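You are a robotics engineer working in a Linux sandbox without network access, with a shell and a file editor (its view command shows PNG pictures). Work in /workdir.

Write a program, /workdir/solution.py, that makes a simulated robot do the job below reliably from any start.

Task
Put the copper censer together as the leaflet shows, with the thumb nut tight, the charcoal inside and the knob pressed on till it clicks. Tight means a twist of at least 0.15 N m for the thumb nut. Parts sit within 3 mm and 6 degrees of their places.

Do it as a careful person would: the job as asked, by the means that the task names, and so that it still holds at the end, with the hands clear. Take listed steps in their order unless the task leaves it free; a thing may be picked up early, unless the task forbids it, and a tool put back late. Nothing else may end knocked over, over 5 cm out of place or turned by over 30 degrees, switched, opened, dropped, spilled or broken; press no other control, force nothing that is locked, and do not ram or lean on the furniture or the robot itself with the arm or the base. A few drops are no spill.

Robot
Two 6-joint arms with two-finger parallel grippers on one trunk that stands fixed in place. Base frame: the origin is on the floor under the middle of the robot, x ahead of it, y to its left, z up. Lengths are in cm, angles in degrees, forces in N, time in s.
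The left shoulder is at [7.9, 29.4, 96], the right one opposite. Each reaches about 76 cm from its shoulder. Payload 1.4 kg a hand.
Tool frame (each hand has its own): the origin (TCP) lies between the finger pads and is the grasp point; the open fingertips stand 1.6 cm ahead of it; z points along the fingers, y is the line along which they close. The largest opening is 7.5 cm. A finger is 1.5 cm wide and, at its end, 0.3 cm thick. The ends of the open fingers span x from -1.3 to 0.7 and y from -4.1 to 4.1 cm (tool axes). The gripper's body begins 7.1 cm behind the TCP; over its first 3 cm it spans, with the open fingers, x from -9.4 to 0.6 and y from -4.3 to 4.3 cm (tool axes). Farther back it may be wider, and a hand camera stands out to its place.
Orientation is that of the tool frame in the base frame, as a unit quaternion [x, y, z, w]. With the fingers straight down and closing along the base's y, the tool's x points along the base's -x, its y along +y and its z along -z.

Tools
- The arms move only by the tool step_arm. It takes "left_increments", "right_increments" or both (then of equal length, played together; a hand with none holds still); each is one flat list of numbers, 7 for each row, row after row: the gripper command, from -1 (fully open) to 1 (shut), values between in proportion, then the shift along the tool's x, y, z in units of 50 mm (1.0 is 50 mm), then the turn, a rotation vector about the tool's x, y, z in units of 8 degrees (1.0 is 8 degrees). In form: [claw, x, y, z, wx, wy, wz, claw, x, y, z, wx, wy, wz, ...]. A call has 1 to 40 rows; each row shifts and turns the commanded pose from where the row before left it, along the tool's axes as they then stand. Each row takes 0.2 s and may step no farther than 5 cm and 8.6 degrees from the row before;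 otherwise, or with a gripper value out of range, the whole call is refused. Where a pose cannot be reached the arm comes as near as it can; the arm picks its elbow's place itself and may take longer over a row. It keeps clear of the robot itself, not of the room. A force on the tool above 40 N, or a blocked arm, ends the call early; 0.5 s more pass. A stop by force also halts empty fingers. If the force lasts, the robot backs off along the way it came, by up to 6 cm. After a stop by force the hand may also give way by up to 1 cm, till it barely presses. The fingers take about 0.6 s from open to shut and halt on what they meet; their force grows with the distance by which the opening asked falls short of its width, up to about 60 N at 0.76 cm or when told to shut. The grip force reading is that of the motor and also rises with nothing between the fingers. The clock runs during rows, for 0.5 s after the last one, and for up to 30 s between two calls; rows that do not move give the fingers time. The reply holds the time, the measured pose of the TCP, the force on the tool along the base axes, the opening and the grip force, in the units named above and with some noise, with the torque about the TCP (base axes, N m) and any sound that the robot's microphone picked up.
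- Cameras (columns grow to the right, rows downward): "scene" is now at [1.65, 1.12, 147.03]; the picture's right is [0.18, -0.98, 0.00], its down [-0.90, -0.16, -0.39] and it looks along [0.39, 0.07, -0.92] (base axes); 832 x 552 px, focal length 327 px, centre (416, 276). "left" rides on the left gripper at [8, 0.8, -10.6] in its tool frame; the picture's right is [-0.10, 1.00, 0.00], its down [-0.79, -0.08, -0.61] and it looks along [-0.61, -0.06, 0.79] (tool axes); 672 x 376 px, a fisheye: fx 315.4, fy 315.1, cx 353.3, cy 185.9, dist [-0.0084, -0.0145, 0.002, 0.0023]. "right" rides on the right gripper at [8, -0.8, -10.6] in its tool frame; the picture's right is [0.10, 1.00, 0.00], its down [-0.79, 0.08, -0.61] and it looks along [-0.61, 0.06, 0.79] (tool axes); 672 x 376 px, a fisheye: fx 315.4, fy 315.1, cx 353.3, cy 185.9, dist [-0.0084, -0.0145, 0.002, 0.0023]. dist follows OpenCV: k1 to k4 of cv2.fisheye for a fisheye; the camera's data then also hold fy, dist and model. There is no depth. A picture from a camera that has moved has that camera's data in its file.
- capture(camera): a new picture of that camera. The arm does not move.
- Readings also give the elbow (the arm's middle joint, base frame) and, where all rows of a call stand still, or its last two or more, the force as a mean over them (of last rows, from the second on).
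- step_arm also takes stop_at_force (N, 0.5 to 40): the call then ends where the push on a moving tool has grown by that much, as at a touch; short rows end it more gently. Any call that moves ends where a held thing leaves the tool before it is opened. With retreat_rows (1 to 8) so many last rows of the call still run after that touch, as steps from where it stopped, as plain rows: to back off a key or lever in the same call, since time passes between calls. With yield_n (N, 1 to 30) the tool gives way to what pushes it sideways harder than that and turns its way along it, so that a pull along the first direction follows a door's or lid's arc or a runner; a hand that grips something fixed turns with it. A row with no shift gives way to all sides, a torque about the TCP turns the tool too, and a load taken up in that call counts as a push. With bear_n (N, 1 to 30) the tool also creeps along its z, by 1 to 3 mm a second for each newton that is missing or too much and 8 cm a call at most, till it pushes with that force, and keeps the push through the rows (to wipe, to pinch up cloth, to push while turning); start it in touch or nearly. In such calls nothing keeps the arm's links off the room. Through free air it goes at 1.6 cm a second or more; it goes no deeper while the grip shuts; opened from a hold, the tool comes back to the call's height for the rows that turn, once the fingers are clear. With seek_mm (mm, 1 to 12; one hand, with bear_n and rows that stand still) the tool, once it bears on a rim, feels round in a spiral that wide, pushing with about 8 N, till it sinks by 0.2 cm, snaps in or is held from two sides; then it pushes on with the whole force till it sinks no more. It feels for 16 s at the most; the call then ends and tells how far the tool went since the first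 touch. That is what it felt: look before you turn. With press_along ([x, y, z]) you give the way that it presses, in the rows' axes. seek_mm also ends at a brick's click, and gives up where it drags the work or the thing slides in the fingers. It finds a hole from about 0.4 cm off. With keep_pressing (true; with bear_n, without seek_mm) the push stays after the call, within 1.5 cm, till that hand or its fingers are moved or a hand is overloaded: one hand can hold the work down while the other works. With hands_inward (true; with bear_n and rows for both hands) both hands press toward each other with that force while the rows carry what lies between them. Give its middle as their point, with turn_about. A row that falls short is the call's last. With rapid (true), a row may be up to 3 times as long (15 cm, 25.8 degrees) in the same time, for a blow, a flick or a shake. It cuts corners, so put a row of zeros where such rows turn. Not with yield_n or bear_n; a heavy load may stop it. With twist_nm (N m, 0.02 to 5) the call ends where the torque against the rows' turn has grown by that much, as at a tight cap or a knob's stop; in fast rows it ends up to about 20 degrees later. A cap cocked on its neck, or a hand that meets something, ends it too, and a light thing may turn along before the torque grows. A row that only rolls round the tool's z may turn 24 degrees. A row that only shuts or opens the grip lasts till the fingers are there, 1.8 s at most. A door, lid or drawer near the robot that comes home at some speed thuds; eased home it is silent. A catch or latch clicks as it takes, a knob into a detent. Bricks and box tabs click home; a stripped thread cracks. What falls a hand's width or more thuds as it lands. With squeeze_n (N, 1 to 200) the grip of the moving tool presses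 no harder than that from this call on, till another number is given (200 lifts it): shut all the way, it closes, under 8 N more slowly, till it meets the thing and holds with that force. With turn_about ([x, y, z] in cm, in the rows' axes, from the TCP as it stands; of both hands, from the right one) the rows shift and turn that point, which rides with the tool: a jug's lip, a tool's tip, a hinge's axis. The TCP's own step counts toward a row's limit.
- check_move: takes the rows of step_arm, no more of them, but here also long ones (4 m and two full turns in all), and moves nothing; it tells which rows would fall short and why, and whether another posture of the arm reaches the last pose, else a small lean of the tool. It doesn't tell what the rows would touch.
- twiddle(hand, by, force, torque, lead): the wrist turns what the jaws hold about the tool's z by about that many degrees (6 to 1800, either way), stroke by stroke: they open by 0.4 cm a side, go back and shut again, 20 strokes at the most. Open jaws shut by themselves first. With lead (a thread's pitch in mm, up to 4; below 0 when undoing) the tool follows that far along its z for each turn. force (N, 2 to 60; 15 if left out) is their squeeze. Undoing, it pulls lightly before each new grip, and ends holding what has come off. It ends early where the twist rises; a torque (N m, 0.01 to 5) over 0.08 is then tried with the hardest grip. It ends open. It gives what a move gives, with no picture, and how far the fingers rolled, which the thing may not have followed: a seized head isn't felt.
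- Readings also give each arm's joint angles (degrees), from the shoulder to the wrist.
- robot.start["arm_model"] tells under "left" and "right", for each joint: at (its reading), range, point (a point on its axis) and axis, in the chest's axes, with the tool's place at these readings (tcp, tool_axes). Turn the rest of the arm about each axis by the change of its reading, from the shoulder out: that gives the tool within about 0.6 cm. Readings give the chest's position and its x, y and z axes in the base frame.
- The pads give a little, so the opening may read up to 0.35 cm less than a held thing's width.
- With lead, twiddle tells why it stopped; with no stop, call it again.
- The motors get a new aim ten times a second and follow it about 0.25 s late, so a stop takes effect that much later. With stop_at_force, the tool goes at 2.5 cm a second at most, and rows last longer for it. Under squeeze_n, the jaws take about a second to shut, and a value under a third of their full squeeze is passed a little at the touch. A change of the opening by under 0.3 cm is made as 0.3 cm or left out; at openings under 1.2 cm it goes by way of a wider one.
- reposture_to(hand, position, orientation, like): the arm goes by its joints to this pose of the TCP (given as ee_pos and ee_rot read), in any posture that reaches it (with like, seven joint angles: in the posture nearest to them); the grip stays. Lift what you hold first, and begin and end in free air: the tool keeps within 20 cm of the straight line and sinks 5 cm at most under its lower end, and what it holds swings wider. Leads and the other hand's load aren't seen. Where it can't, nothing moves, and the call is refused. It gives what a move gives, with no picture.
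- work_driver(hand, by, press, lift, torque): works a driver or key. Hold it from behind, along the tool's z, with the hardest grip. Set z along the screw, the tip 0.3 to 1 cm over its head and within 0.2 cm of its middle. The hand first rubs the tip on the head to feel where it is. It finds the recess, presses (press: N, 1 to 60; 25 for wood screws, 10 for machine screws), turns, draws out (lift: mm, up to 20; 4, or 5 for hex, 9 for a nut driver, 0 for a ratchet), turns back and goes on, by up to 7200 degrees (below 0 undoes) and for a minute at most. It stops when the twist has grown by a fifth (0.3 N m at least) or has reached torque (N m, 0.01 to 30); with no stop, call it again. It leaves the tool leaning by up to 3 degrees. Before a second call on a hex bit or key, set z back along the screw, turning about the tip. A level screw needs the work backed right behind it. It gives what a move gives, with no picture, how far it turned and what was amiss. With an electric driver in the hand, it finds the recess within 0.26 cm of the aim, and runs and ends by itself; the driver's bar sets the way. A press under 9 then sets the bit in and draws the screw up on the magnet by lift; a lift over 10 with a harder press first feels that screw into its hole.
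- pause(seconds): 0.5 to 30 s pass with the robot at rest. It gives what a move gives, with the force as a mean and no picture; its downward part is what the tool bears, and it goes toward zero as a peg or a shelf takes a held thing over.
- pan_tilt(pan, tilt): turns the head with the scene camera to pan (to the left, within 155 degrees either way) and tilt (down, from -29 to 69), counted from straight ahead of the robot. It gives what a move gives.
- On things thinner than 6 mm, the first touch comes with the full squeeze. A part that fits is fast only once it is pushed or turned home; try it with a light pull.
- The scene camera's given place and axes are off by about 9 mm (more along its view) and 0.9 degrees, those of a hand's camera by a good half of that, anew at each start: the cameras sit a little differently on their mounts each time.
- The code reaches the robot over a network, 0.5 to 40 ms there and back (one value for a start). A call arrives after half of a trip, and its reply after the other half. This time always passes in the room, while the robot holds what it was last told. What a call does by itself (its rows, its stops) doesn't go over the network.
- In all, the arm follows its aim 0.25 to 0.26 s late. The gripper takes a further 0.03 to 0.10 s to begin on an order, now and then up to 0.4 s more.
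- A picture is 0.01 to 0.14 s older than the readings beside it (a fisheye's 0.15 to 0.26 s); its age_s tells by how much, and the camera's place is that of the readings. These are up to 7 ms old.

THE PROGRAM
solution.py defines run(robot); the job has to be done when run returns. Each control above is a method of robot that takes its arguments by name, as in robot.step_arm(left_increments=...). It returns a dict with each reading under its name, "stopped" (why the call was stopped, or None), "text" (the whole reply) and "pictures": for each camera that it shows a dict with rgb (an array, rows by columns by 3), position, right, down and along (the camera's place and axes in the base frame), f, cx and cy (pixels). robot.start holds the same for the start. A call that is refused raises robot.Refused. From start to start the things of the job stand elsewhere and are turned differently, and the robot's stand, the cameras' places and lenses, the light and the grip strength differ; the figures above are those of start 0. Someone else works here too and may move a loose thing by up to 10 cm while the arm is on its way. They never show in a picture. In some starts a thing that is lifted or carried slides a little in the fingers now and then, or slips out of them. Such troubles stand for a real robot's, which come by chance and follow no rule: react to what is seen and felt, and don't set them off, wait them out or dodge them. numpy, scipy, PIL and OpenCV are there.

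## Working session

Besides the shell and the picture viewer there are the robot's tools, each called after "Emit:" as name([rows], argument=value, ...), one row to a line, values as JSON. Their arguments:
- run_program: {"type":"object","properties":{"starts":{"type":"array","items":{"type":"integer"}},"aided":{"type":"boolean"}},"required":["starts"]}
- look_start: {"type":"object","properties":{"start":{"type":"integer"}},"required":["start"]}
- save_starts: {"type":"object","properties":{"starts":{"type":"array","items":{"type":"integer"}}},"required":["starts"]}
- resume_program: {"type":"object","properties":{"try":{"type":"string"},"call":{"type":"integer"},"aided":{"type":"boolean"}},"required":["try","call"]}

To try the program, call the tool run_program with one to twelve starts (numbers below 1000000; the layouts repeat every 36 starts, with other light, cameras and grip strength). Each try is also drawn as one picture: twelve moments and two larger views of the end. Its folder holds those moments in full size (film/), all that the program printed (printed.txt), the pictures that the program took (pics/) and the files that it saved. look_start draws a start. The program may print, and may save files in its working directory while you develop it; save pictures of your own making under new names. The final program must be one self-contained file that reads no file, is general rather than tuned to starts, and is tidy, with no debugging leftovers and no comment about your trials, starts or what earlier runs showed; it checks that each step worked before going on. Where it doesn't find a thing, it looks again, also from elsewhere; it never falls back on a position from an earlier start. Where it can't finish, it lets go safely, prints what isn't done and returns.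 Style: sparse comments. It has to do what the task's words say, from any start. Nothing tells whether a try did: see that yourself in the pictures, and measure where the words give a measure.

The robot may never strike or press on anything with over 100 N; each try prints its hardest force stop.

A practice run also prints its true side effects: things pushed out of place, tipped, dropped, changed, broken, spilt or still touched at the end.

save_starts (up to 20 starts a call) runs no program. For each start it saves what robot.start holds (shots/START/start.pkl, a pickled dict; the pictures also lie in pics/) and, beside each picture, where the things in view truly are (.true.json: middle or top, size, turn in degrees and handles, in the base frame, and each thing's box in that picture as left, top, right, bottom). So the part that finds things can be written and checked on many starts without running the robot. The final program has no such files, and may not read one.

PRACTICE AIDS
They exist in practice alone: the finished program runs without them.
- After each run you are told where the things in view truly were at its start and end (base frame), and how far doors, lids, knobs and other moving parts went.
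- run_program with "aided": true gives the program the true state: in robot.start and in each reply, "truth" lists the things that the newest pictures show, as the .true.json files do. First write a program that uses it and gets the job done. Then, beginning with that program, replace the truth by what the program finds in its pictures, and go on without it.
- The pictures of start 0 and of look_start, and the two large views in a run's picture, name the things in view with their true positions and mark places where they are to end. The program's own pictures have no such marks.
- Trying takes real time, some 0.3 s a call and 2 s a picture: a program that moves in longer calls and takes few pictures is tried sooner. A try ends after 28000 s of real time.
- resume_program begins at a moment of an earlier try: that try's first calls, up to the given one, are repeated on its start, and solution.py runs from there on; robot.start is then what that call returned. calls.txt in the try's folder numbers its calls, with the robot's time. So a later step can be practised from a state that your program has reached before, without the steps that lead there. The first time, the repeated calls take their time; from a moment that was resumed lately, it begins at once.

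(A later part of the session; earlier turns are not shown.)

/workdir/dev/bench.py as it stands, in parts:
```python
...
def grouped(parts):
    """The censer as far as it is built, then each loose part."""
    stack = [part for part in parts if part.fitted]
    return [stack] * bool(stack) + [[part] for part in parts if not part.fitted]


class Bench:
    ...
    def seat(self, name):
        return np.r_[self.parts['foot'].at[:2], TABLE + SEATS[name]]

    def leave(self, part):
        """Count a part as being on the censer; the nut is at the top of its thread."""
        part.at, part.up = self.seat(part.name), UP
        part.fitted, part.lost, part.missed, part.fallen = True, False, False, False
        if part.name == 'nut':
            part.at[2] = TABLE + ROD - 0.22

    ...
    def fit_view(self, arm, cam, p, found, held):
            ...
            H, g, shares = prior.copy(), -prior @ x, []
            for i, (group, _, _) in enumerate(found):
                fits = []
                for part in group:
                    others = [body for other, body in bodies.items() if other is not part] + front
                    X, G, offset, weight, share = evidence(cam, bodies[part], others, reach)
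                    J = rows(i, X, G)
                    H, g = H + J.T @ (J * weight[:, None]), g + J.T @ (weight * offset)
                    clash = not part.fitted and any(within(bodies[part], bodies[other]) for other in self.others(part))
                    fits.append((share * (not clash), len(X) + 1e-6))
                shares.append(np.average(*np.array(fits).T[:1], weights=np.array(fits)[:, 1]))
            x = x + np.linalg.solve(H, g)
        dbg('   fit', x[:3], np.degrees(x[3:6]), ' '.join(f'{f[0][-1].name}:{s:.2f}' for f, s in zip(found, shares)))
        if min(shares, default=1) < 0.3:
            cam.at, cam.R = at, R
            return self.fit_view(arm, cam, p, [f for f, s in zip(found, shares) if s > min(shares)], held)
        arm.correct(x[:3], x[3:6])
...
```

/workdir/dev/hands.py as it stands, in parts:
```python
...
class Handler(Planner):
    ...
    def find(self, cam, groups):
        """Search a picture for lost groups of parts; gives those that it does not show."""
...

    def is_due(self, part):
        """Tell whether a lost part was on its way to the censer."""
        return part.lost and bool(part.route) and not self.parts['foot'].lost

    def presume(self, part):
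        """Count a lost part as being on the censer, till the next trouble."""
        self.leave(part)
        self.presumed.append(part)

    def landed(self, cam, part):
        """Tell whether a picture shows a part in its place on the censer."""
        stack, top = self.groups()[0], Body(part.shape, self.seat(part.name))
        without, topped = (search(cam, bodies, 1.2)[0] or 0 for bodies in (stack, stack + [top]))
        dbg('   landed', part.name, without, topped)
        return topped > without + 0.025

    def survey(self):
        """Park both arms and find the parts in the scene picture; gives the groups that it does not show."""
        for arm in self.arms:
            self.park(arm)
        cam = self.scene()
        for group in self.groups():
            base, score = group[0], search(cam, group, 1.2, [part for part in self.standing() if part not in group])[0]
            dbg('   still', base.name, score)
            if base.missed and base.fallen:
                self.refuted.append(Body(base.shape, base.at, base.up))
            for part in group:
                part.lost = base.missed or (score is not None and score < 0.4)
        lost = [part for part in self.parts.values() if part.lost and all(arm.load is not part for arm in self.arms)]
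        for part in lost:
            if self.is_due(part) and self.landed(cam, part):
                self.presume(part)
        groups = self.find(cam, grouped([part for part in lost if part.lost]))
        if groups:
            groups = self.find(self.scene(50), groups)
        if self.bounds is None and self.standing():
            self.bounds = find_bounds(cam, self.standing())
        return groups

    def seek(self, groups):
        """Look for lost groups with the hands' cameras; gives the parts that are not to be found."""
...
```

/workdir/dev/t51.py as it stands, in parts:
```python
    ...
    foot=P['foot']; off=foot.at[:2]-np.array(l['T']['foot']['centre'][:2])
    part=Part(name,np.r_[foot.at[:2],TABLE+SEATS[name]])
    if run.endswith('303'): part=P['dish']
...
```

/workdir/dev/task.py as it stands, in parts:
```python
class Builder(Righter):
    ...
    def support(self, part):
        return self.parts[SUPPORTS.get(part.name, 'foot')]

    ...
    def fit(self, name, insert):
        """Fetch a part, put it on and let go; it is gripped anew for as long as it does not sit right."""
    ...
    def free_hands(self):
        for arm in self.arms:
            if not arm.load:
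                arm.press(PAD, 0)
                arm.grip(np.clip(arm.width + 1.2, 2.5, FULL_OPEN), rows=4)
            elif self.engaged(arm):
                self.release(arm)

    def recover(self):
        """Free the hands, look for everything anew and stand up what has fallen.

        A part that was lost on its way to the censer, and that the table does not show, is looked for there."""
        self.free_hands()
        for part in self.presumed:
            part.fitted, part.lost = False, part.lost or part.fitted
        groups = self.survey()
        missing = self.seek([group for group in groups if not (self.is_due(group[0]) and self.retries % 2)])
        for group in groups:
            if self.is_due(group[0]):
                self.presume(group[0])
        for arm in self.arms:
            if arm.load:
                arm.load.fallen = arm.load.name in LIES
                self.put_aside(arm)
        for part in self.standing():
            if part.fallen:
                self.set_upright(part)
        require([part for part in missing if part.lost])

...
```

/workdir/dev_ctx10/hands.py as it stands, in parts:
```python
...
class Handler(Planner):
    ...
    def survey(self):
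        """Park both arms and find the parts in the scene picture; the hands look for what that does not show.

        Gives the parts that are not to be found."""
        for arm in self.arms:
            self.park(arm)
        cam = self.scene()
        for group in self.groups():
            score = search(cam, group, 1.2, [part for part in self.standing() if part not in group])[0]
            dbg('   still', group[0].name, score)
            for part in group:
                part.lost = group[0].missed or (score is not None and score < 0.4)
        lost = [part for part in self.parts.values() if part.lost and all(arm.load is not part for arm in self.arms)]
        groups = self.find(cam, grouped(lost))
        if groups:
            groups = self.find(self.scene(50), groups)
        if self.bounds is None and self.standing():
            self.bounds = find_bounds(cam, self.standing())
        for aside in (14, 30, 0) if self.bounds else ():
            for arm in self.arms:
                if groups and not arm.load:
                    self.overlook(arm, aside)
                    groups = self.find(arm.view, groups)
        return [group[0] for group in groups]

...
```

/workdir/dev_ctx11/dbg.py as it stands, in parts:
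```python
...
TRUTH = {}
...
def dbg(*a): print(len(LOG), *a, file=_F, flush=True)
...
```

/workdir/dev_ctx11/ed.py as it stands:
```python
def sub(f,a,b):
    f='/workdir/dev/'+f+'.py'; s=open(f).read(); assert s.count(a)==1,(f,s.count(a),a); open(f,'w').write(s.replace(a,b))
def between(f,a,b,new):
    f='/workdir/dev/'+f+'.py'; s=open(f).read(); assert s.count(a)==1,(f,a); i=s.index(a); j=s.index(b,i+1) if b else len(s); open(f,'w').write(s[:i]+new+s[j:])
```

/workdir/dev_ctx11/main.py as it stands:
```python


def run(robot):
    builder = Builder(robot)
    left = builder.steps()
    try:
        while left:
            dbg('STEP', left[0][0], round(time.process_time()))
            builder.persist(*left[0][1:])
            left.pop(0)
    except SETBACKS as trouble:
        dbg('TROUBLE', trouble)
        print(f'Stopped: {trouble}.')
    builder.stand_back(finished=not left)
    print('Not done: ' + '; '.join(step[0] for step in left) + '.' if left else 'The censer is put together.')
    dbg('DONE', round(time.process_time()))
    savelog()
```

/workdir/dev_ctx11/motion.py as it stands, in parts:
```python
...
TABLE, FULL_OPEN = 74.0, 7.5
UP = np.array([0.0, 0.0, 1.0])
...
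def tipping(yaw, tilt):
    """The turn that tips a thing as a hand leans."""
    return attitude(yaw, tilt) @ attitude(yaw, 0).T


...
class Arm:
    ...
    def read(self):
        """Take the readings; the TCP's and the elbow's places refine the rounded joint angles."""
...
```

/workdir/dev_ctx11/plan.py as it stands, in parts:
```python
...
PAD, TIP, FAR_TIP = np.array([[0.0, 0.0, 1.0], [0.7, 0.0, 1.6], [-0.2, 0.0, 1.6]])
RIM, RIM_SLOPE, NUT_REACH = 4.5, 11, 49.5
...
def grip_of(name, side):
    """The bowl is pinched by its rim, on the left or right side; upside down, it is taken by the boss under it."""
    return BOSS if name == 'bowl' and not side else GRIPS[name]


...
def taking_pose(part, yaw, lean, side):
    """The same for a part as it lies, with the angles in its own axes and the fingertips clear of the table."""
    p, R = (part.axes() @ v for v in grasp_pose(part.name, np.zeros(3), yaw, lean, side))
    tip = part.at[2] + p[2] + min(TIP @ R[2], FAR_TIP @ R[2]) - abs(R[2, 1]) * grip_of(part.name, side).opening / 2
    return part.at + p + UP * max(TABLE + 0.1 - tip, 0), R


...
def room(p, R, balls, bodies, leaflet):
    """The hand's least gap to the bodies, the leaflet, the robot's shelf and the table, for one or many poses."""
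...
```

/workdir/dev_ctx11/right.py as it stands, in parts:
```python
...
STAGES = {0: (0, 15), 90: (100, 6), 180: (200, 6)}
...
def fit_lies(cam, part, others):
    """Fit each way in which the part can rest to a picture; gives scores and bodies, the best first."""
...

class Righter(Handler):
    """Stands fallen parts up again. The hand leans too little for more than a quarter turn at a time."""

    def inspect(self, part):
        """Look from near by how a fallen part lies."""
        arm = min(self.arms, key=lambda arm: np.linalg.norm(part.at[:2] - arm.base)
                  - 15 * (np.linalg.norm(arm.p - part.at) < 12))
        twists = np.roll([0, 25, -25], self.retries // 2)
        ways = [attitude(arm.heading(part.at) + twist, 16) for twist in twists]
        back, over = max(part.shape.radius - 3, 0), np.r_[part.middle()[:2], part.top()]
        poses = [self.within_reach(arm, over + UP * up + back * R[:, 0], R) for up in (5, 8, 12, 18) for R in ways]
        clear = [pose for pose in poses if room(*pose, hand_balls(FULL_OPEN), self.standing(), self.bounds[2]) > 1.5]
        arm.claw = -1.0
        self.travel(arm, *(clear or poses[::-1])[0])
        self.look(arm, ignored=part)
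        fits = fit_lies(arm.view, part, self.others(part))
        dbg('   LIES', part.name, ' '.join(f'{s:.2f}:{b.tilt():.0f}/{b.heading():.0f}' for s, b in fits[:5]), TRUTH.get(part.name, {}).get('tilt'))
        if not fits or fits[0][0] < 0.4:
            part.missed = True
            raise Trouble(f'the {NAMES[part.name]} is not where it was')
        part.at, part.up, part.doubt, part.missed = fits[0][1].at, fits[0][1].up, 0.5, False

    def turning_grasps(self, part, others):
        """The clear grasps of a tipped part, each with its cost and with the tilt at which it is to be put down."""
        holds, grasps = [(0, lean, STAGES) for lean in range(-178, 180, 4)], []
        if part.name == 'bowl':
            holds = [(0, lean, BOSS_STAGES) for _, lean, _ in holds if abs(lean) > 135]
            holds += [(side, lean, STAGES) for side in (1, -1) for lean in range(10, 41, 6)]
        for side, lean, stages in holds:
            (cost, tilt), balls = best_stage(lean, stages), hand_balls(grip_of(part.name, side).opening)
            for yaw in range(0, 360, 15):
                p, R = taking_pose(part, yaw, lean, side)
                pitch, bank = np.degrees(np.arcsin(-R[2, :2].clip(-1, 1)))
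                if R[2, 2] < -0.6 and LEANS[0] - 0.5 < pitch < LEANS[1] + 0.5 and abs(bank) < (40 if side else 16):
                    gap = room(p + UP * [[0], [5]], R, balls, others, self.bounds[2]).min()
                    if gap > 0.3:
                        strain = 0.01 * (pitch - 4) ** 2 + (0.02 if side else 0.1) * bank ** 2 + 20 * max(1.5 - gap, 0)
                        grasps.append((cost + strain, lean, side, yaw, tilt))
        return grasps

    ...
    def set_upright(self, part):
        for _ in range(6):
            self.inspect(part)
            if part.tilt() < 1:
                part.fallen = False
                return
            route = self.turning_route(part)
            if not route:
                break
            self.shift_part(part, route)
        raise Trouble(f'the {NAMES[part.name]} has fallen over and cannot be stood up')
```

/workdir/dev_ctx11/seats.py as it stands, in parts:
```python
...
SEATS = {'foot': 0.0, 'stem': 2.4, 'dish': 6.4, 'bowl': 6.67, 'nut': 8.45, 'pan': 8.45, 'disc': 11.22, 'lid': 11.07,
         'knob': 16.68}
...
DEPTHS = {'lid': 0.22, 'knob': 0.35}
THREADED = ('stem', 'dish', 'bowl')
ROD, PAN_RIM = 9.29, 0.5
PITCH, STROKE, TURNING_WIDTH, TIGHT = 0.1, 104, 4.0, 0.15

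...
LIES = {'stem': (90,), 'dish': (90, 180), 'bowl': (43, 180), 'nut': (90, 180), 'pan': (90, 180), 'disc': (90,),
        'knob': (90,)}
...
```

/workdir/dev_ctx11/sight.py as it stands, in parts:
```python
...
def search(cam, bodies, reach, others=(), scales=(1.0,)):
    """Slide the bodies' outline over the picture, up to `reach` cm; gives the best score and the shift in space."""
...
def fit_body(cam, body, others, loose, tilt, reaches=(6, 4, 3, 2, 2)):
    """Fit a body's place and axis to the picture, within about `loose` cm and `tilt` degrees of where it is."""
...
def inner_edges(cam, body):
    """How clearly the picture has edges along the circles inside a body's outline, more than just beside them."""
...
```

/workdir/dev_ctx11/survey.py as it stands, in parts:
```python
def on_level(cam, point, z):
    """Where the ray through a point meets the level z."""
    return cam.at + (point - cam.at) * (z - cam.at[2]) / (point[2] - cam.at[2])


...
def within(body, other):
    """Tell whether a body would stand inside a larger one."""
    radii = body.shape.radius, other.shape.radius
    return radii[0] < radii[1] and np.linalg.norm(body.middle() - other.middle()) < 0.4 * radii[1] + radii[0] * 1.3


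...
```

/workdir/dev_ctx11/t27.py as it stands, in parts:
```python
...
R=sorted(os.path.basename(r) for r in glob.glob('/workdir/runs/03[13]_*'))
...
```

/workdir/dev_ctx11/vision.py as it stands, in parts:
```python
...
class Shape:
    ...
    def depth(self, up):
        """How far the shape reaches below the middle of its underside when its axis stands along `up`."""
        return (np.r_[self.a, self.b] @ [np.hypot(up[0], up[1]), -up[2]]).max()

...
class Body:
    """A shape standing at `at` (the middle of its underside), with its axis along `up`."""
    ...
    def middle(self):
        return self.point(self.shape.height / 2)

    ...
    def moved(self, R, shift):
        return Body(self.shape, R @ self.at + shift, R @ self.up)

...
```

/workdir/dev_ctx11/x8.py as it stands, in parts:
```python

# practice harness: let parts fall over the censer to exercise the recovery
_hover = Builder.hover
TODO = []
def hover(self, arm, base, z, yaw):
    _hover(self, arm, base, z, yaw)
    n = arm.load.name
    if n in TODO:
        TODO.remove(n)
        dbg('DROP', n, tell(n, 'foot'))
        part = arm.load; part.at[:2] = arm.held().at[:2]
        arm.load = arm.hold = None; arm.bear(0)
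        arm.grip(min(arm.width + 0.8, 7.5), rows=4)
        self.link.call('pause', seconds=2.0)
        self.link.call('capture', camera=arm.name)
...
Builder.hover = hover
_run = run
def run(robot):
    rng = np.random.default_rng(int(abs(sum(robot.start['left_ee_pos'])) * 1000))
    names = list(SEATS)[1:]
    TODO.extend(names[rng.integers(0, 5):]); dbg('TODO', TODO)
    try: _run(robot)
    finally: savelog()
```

View /workdir/pics/m1.png

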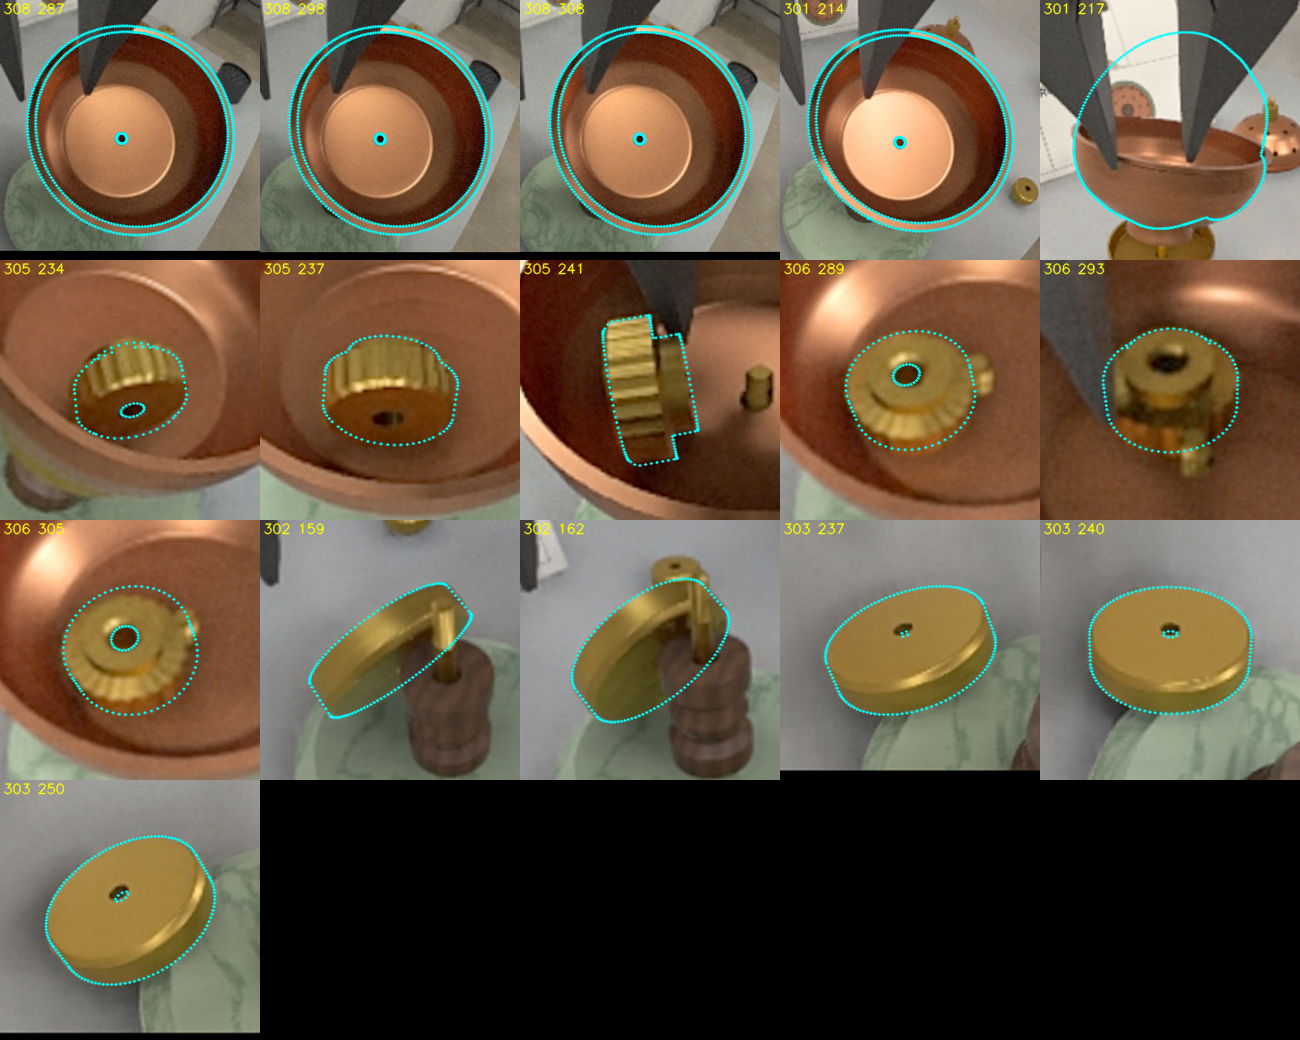

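```bash
cd /workdir; cat > dev/loose.py <<'E'
def fit_any_way(cam, part, others=None):
    """The same for a part that may be propped at any tilt on or against the censer."""
    starts, fits = [], []
    for yaw, tilt in [(0, 0), (0, 180)] + [(yaw, tilt) for tilt in range(30, 151, 30) for yaw in range(0, 360, 30)]:
        up = tipping(yaw, tilt) @ UP
        body = Body(part.shape, part.middle() - up * part.shape.height / 2, up)
        score, shift = search(cam, [body], 6.0, (), (0.8, 0.9, 1.0, 1.1, 1.2))
        starts.append((score or 0, body.moved(np.eye(3), shift)))
    for _, body in sorted(starts, key=lambda start: -start[0])[:20]:
        seen, share = fit_body(cam, body, (), 1.5, 20, (12, 10, 8, 6, 4, 3, 2, 2))
        fits.append((share * (1 + 0.3 * inner_edges(cam, seen)), seen))
    return sorted(fits, key=lambda fit: -fit[0])
E
sed -i 's/TABLE+SEATS\[name\]\])/TABLE+(SEATS[name]+ROD)\/2])/' dev/t51.py; python3 dev/t51.py
```

```text
046_start308 bowl 287 true tilt 26 12.7s 1.54:27/-56 [-0.1 -0.1  0.1] | 1.54:27/-56 [-0.1 -0.1  0.1] | 1.53:27/-56 [-0.1 -0.1  0.1] | 0.66:67/-82 [-0.3 -0.6  0.7]
046_start308 bowl 298 true tilt 26 12.8s 1.59:27/-57 [-0.5 -1.   0.2] | 1.58:27/-57 [-0.5 -1.   0.2] | 1.58:27/-57 [-0.5 -1.   0.2] | 0.73:70/-86 [-0.7 -1.6  0.8]
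046_start308 bowl 308 true tilt 26 12.6s 1.49:27/-57 [-0.5 -1.   0.2] | 1.48:27/-57 [-0.5 -1.   0.2] | 1.48:27/-57 [-0.5 -1.   0.2] | 0.53:72/-85 [-0.7 -1.7  0.8]
046_start301 bowl 214 true tilt 20 13.2s 1.46:20/-40 [ 0.2 -0.2  0.1] | 1.46:20/-41 [ 0.2 -0.2  0.1] | 1.46:20/-40 [ 0.2 -0.2  0.1] | 1.46:20/-41 [ 0.2 -0.3  0.1]
046_start301 bowl 217 true tilt 18 9.4s 0.40:58/146 [-0.9  0.3  1. ] | 0.32:62/-68 [-0.3 -1.1  3.1] | 0.29:98/-35 [ 2.2 -2.   1.9] | 0.29:53/118 [-0.   0.9  0.7]
046_start305 nut 234 true tilt 90 12.1s 1.06:89/45 [ 0.2 -0.  -0.2] | 1.06:89/45 [ 0.2 -0.  -0.3] | 0.71:139/81 [ 0.2  0.  -0.3] | 0.69:166/81 [ 2.4  0.1 -2.6]
046_start305 nut 237 true tilt 90 16.9s 1.02:87/46 [ 0.2  0.1 -0.4] | 0.96:86/46 [ 0.3  0.2 -0.6] | 0.67:165/49 [ 0.5  0.4 -1.1] | 0.65:162/54 [ 0.5  0.4 -0.9]
046_start305 nut 241 true tilt 93 11.1s 0.53:79/86 [-2.2  0.6 -2.2] | 0.50:78/85 [-2.2  0.6 -2.2] | 0.49:70/94 [-2.3  0.8 -2.4] | 0.48:104/64 [-2.2  0.7 -2.2]
046_start306 nut 289 true tilt 177 12.9s 0.91:175/-62 [-0.1 -0.1 -0. ] | 0.90:7/133 [-0.2 -0.  -0.4] | 0.86:7/136 [-0.2 -0.  -0.4] | 0.82:35/-53 [ 0.1 -0.2 -0.8]
046_start306 nut 293 true tilt 180 9.8s 1.10:180/160 [-0.   0.  -0.1] | 0.72:10/-142 [-0.3 -0.6  0.4] | 0.68:9/-161 [ 0.4  1.1 -1.4] | 0.66:124/-82 [ 0.2  0.4 -0.9]
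046_start306 nut 305 true tilt 179 14.1s 0.85:177/-9 [ 0.  -0.1 -0.2] | 0.78:6/154 [-0.1 -0.  -0.4] | 0.76:5/172 [-0.  -0.1 -0.5] | 0.73:13/161 [-0.6  0.1  0.4]
046_start302 dish 159 true tilt 69 10.7s 0.72:68/175 [0.  0.  0.4] | 0.67:69/175 [-0.1  0.1  0.5] | 0.67:113/-4 [0.  0.1 0.4] | 0.56:39/-170 [0.1 0.1 0.6]
046_start302 dish 162 true tilt 69 8.7s 0.69:68/177 [-0.2  0.2  0.4] | 0.68:68/176 [-0.1  0.2  0.2] | 0.65:30/-136 [-0.   0.3  0.7] | 0.65:30/-136 [-0.   0.3  0.6]
046_start303 dish 237 true tilt 152 9.7s 1.16:151/1 [-0.1  0.2  0. ] | 1.15:151/1 [-0.1  0.2  0. ] | 1.14:151/1 [-0.1  0.2  0. ] | 1.13:151/1 [-0.1  0.2  0. ]
046_start303 dish 240 true tilt 152 6.7s 1.03:151/1 [-0.1  0.2  0. ] | 1.03:151/1 [-0.1  0.2 -0. ] | 1.03:151/1 [-0.1  0.2 -0. ] | 1.03:151/1 [-0.1  0.2  0. ]
046_start303 dish 250 true tilt 152 9.5s 0.96:152/0 [-0.   0.1 -0. ] | 0.96:152/0 [-0.   0.1 -0. ] | 0.95:151/-1 [-0.1  0.2  0.1] | 0.94:151/-0 [-0.1  0.2  0. ]
```

```bash
cd /workdir; python3 - <<'E'
exec(open('dev/ed.py').read())
sub('seats',"ROD, PAN_RIM = 9.29, 0.5","ROD, PAN_RIM, BOWL_FLOOR = 9.29, 0.5, 1.79")
sub('seats',"THREADED = ('stem', 'dish', 'bowl')\n","THREADED = ('stem', 'dish', 'bowl')\nON_ROD = (*THREADED, 'nut')\n")
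between('hands','''    def is_due(self, part):''','''    def survey(self):''','')
sub('hands',"""        for part in lost:
            if self.is_due(part) and self.landed(cam, part):
                self.presume(part)
        groups = self.find(cam, grouped([part for part in lost if part.lost]))
""","""        groups = self.find(cam, grouped(lost))
""")
sub('bench',"clash = not part.fitted and any(within(bodies[part], bodies[other]) for other in self.others(part))",
 "clash = not (part.fitted or part.fallen) and any(within(bodies[part], body) for body in others)")
sub('plan','''with the angles in its own axes and the fingertips clear of the table."""''','''with the angles in its own axes and the fingertips clear of its support."""''')
sub('plan',"""    tip = part.at[2] + p[2] + min(TIP @ R[2], FAR_TIP @ R[2]) - abs(R[2, 1]) * grip_of(part.name, side).opening / 2
    return part.at + p + UP * max(TABLE + 0.1 - tip, 0), R
""","""    tip = p[2] + min(TIP @ R[2], FAR_TIP @ R[2]) - abs(R[2, 1]) * grip_of(part.name, side).opening / 2
    return part.at + p + UP * max(0.1 - tip - part.shape.depth(part.up), 0), R
""")
sub('right','''class Righter(Handler):''','''def fit_any_way(cam, part):
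    """The same for a part that may be propped at any tilt on or against the censer."""
    starts, fits = [], []
    for yaw, tilt in [(0, 0), (0, 180)] + [(yaw, tilt) for tilt in range(30, 151, 30) for yaw in range(0, 360, 30)]:
        up = tipping(yaw, tilt) @ UP
        body = Body(part.shape, part.middle() - up * part.shape.height / 2, up)
        score, shift = search(cam, [body], 6.0, (), (0.8, 0.9, 1.0, 1.1, 1.2))
        starts.append((score or 0, body.moved(np.eye(3), shift)))
    for _, body in sorted(starts, key=lambda start: -start[0])[:20]:
        seen, share = fit_body(cam, body, (), 1.5, 20, (12, 10, 8, 6, 4, 3, 2, 2))
        fits.append((share * (1 + 0.3 * inner_edges(cam, seen)), seen))
    return sorted(fits, key=lambda fit: -fit[0])


def settled(cam, body, floor):
    """A body that is nearly upright, or nearly rests on the level `floor`, made exactly so."""
    up = UP if body.tilt() < 6 else body.up
    level = floor + body.shape.depth(up) + up[2] * body.shape.height / 2
    middle = on_level(cam, body.middle(), level) if abs(level - body.middle()[2]) < 1.0 else body.middle()
    return Body(body.shape, middle - up * body.shape.height / 2, up)


def room_inside(p, R, balls, bowl):
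    """The hand's least gap to the wall of a bowl that it reaches into."""
    c = p + balls[:, :3] @ R.T - bowl.at
    return (np.maximum(RIM - 0.1 - np.hypot(c[:, 0], c[:, 1]), c[:, 2] - bowl.shape.height) - balls[:, 3]).min()


class Righter(Handler):''')
sub('right','''    def inspect(self, part):
''','''    def presume(self, part):
        """Count a lost part as being in its place on the censer, till the next trouble."""
        self.leave(part)
        self.presumed.append(part)

    def on_rod(self, part):
        *aside, above = part.at - self.seat(part.name)
        return part.name in ON_ROD and part.tilt() < 12 and np.hypot(*aside) < part.shape.radius / 2 and abs(above) < 1.2

    def inspect(self, part):
''')
sub('right',"""        fits = fit_lies(arm.view, part, self.others(part))
""","""        foot, bowl = self.parts['foot'], self.parts['bowl']
        propped = part.name in ON_ROD and np.linalg.norm((over - foot.at)[:2]) < foot.shape.radius + part.shape.radius
        fits = fit_any_way(arm.view, part) if propped else fit_lies(arm.view, part, self.others(part))
""")
sub('right',"""        part.at, part.up, part.doubt, part.missed = fits[0][1].at, fits[0][1].up, 0.5, False
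""","""        part.at, part.up, part.doubt, part.missed = fits[0][1].at, fits[0][1].up, 0.5, False
        if not self.on_rod(part):
            body = settled(arm.view, part, bowl.at[2] + BOWL_FLOOR if within(part, bowl) else TABLE)
            part.at, part.up = body.at, body.up
        dbg('   LIES AT', part.at, part.middle() - TRUTH[part.name]['centre'] if part.name in TRUTH else '')
""")
sub('right',"""        holds, grasps = [(0, lean, STAGES) for lean in range(-178, 180, 4)], []
""","""        holds, grasps = [(0, lean, STAGES) for lean in range(-178, 180, 4)], []
        bowls = [other for other in others if other.name == 'bowl' and within(part, other)]
        others = [other for other in others if other not in bowls]
""")
sub('right',"""                    gap = room(p + UP * [[0], [5]], R, balls, others, self.bounds[2]).min()
""","""                    gap = room(p + UP * [[0], [5]], R, balls, others, self.bounds[2]).min()
                    gap = min([gap] + [room_inside(p, R, balls, bowl) for bowl in bowls])
""")
sub('right',"""            if part.tilt() < 1:
                part.fallen = False
                return
""","""            if self.on_rod(part):
                self.presume(part)
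                return
            if part.tilt() < 1 and part.at[2] < TABLE + 0.1:
                part.fallen = False
                return
""")
between('task','''    def recover(self):''','''        for arm in self.arms:
            if arm.load:
                arm.load.fallen''','''    def is_due(self, part):
        """Tell whether a lost part was on its way to the censer."""
        return part.lost and bool(part.route) and not self.parts['foot'].lost

    def recover(self):
        """Free the hands, look for everything anew and stand up what has fallen.

        A part that was lost on its way to the censer, and that the table does not show, is looked for there."""
        self.free_hands()
        for part in self.presumed:
            part.fitted, part.lost = False, part.lost or part.fitted
        groups = self.survey()
        missing = self.seek([group for group in groups if not (self.is_due(group[0]) and self.retries % 2)])
        for part in filter(self.is_due, self.parts.values()):
            self.presume(part)
            if part.name in ON_ROD:
                part.at[2], part.fitted, part.fallen = TABLE + (SEATS[part.name] + ROD) / 2, False, True
''')
E
grep -n "is_due" -B3 -A12 dev/task.py | sed -n 1,5p >/dev/null; sed -n '/def fit_view/,/def check_hold/p' dev/bench.py | grep -n "others" 
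```

```text
32:                    others = [body for other, body in bodies.items() if other is not part] + front
33:                    X, G, offset, weight, share = evidence(cam, bodies[part], others, reach)
36:                    clash = not (part.fitted or part.fallen) and any(within(bodies[part], body) for body in others)
```

```bash
cd /workdir; python3 - <<'E'
exec(open('dev/ed.py').read())
sub('bench',"""                    clash = not (part.fitted or part.fallen) and any(within(bodies[part], body) for body in others)
                    fits.append((share * (not clash), len(X) + 1e-6))
""","""                    clash = any(within(bodies[part], bodies[other]) for other in self.others(part))
                    fits.append((share * (part.fitted or part.fallen or not clash), len(X) + 1e-6))
""")
sub('task',"for part in filter(self.is_due, self.parts.values()):","for part in filter(self.is_due, [group[0] for group in groups]):")
sub('right',"""        return part.name in ON_ROD and part.tilt() < 12 and np.hypot(*aside) < part.shape.radius / 2 and abs(above) < 1.2
""","""        centred = np.hypot(*aside) < part.shape.radius / 2
        return part.name in ON_ROD and centred and part.tilt() < 12 and abs(above) < 1.2
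""")
s=open('dev/x8.py').read()
s=s.replace("TODO.extend(names[rng.integers(0, 5):]); dbg('TODO', TODO)","TODO.extend(list(rng.choice(['dish','bowl','nut'],2,replace=False))+list(rng.choice(['pan','disc','lid','knob'],2,replace=False))); dbg('TODO', TODO)")
open('dev/x8.py','w').write(s)
E
python3 final.py; python3 dev/lint.py; python3 dev/plantest.py 1 2>&1 | tail -3; ./build.sh main.py x8.py; sed -n '/def is_due/,/def persist/p' dev/task.py
```

```text
2156 lines; longest 120
undefined names set()
self attrs undefined set()
unused set()
caught unused locals {'z', 'base'}
unused consts set()
33.1 [44. -5.] e7 d46 lid:r15> foot:l15> stem:l31> stem:l19 dish:l19 bowl:l19 nut:l22> nut:r10 pan:r15 disc:r27/25> disc:r15 lid:r15 knob:l10> knob:r14 23s
34.1 [ 45. -10.] e7 d44 stem:l28 dish:l27 bowl:l31> bowl:r27 nut:r18 pan:r19 disc:r15 lid:r15 knob:r10 9s
35.1 [41.  4.] e12 d43 foot:l15> stem:l15/25 dish:l15 bowl:l15 nut:l10 pan:r15 disc:r15 lid:r19 knob:l10 3s
    def is_due(self, part):
        """Tell whether a lost part was on its way to the censer."""
        return part.lost and bool(part.route) and not self.parts['foot'].lost

    def recover(self):
        """Free the hands, look for everything anew and stand up what has fallen.

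        A part that was lost on its way to the censer, and that the table does not show, is looked for there."""
        self.free_hands()
        for part in self.presumed:
            part.fitted, part.lost = False, part.lost or part.fitted
        groups = self.survey()
        missing = self.seek([group for group in groups if not (self.is_due(group[0]) and self.retries % 2)])
        for part in filter(self.is_due, [group[0] for group in groups]):
            self.presume(part)
            if part.name in ON_ROD:
                part.at[2], part.fitted, part.fallen = TABLE + (SEATS[part.name] + ROD) / 2, False, True
        for arm in self.arms:
            if arm.load:
                arm.load.fallen = arm.load.name in LIES
                self.put_aside(arm)
        for part in self.standing():
            if part.fallen:
                self.set_upright(part)
        require([part for part in missing if part.lost])

    def persist(self, step, *arguments):
```

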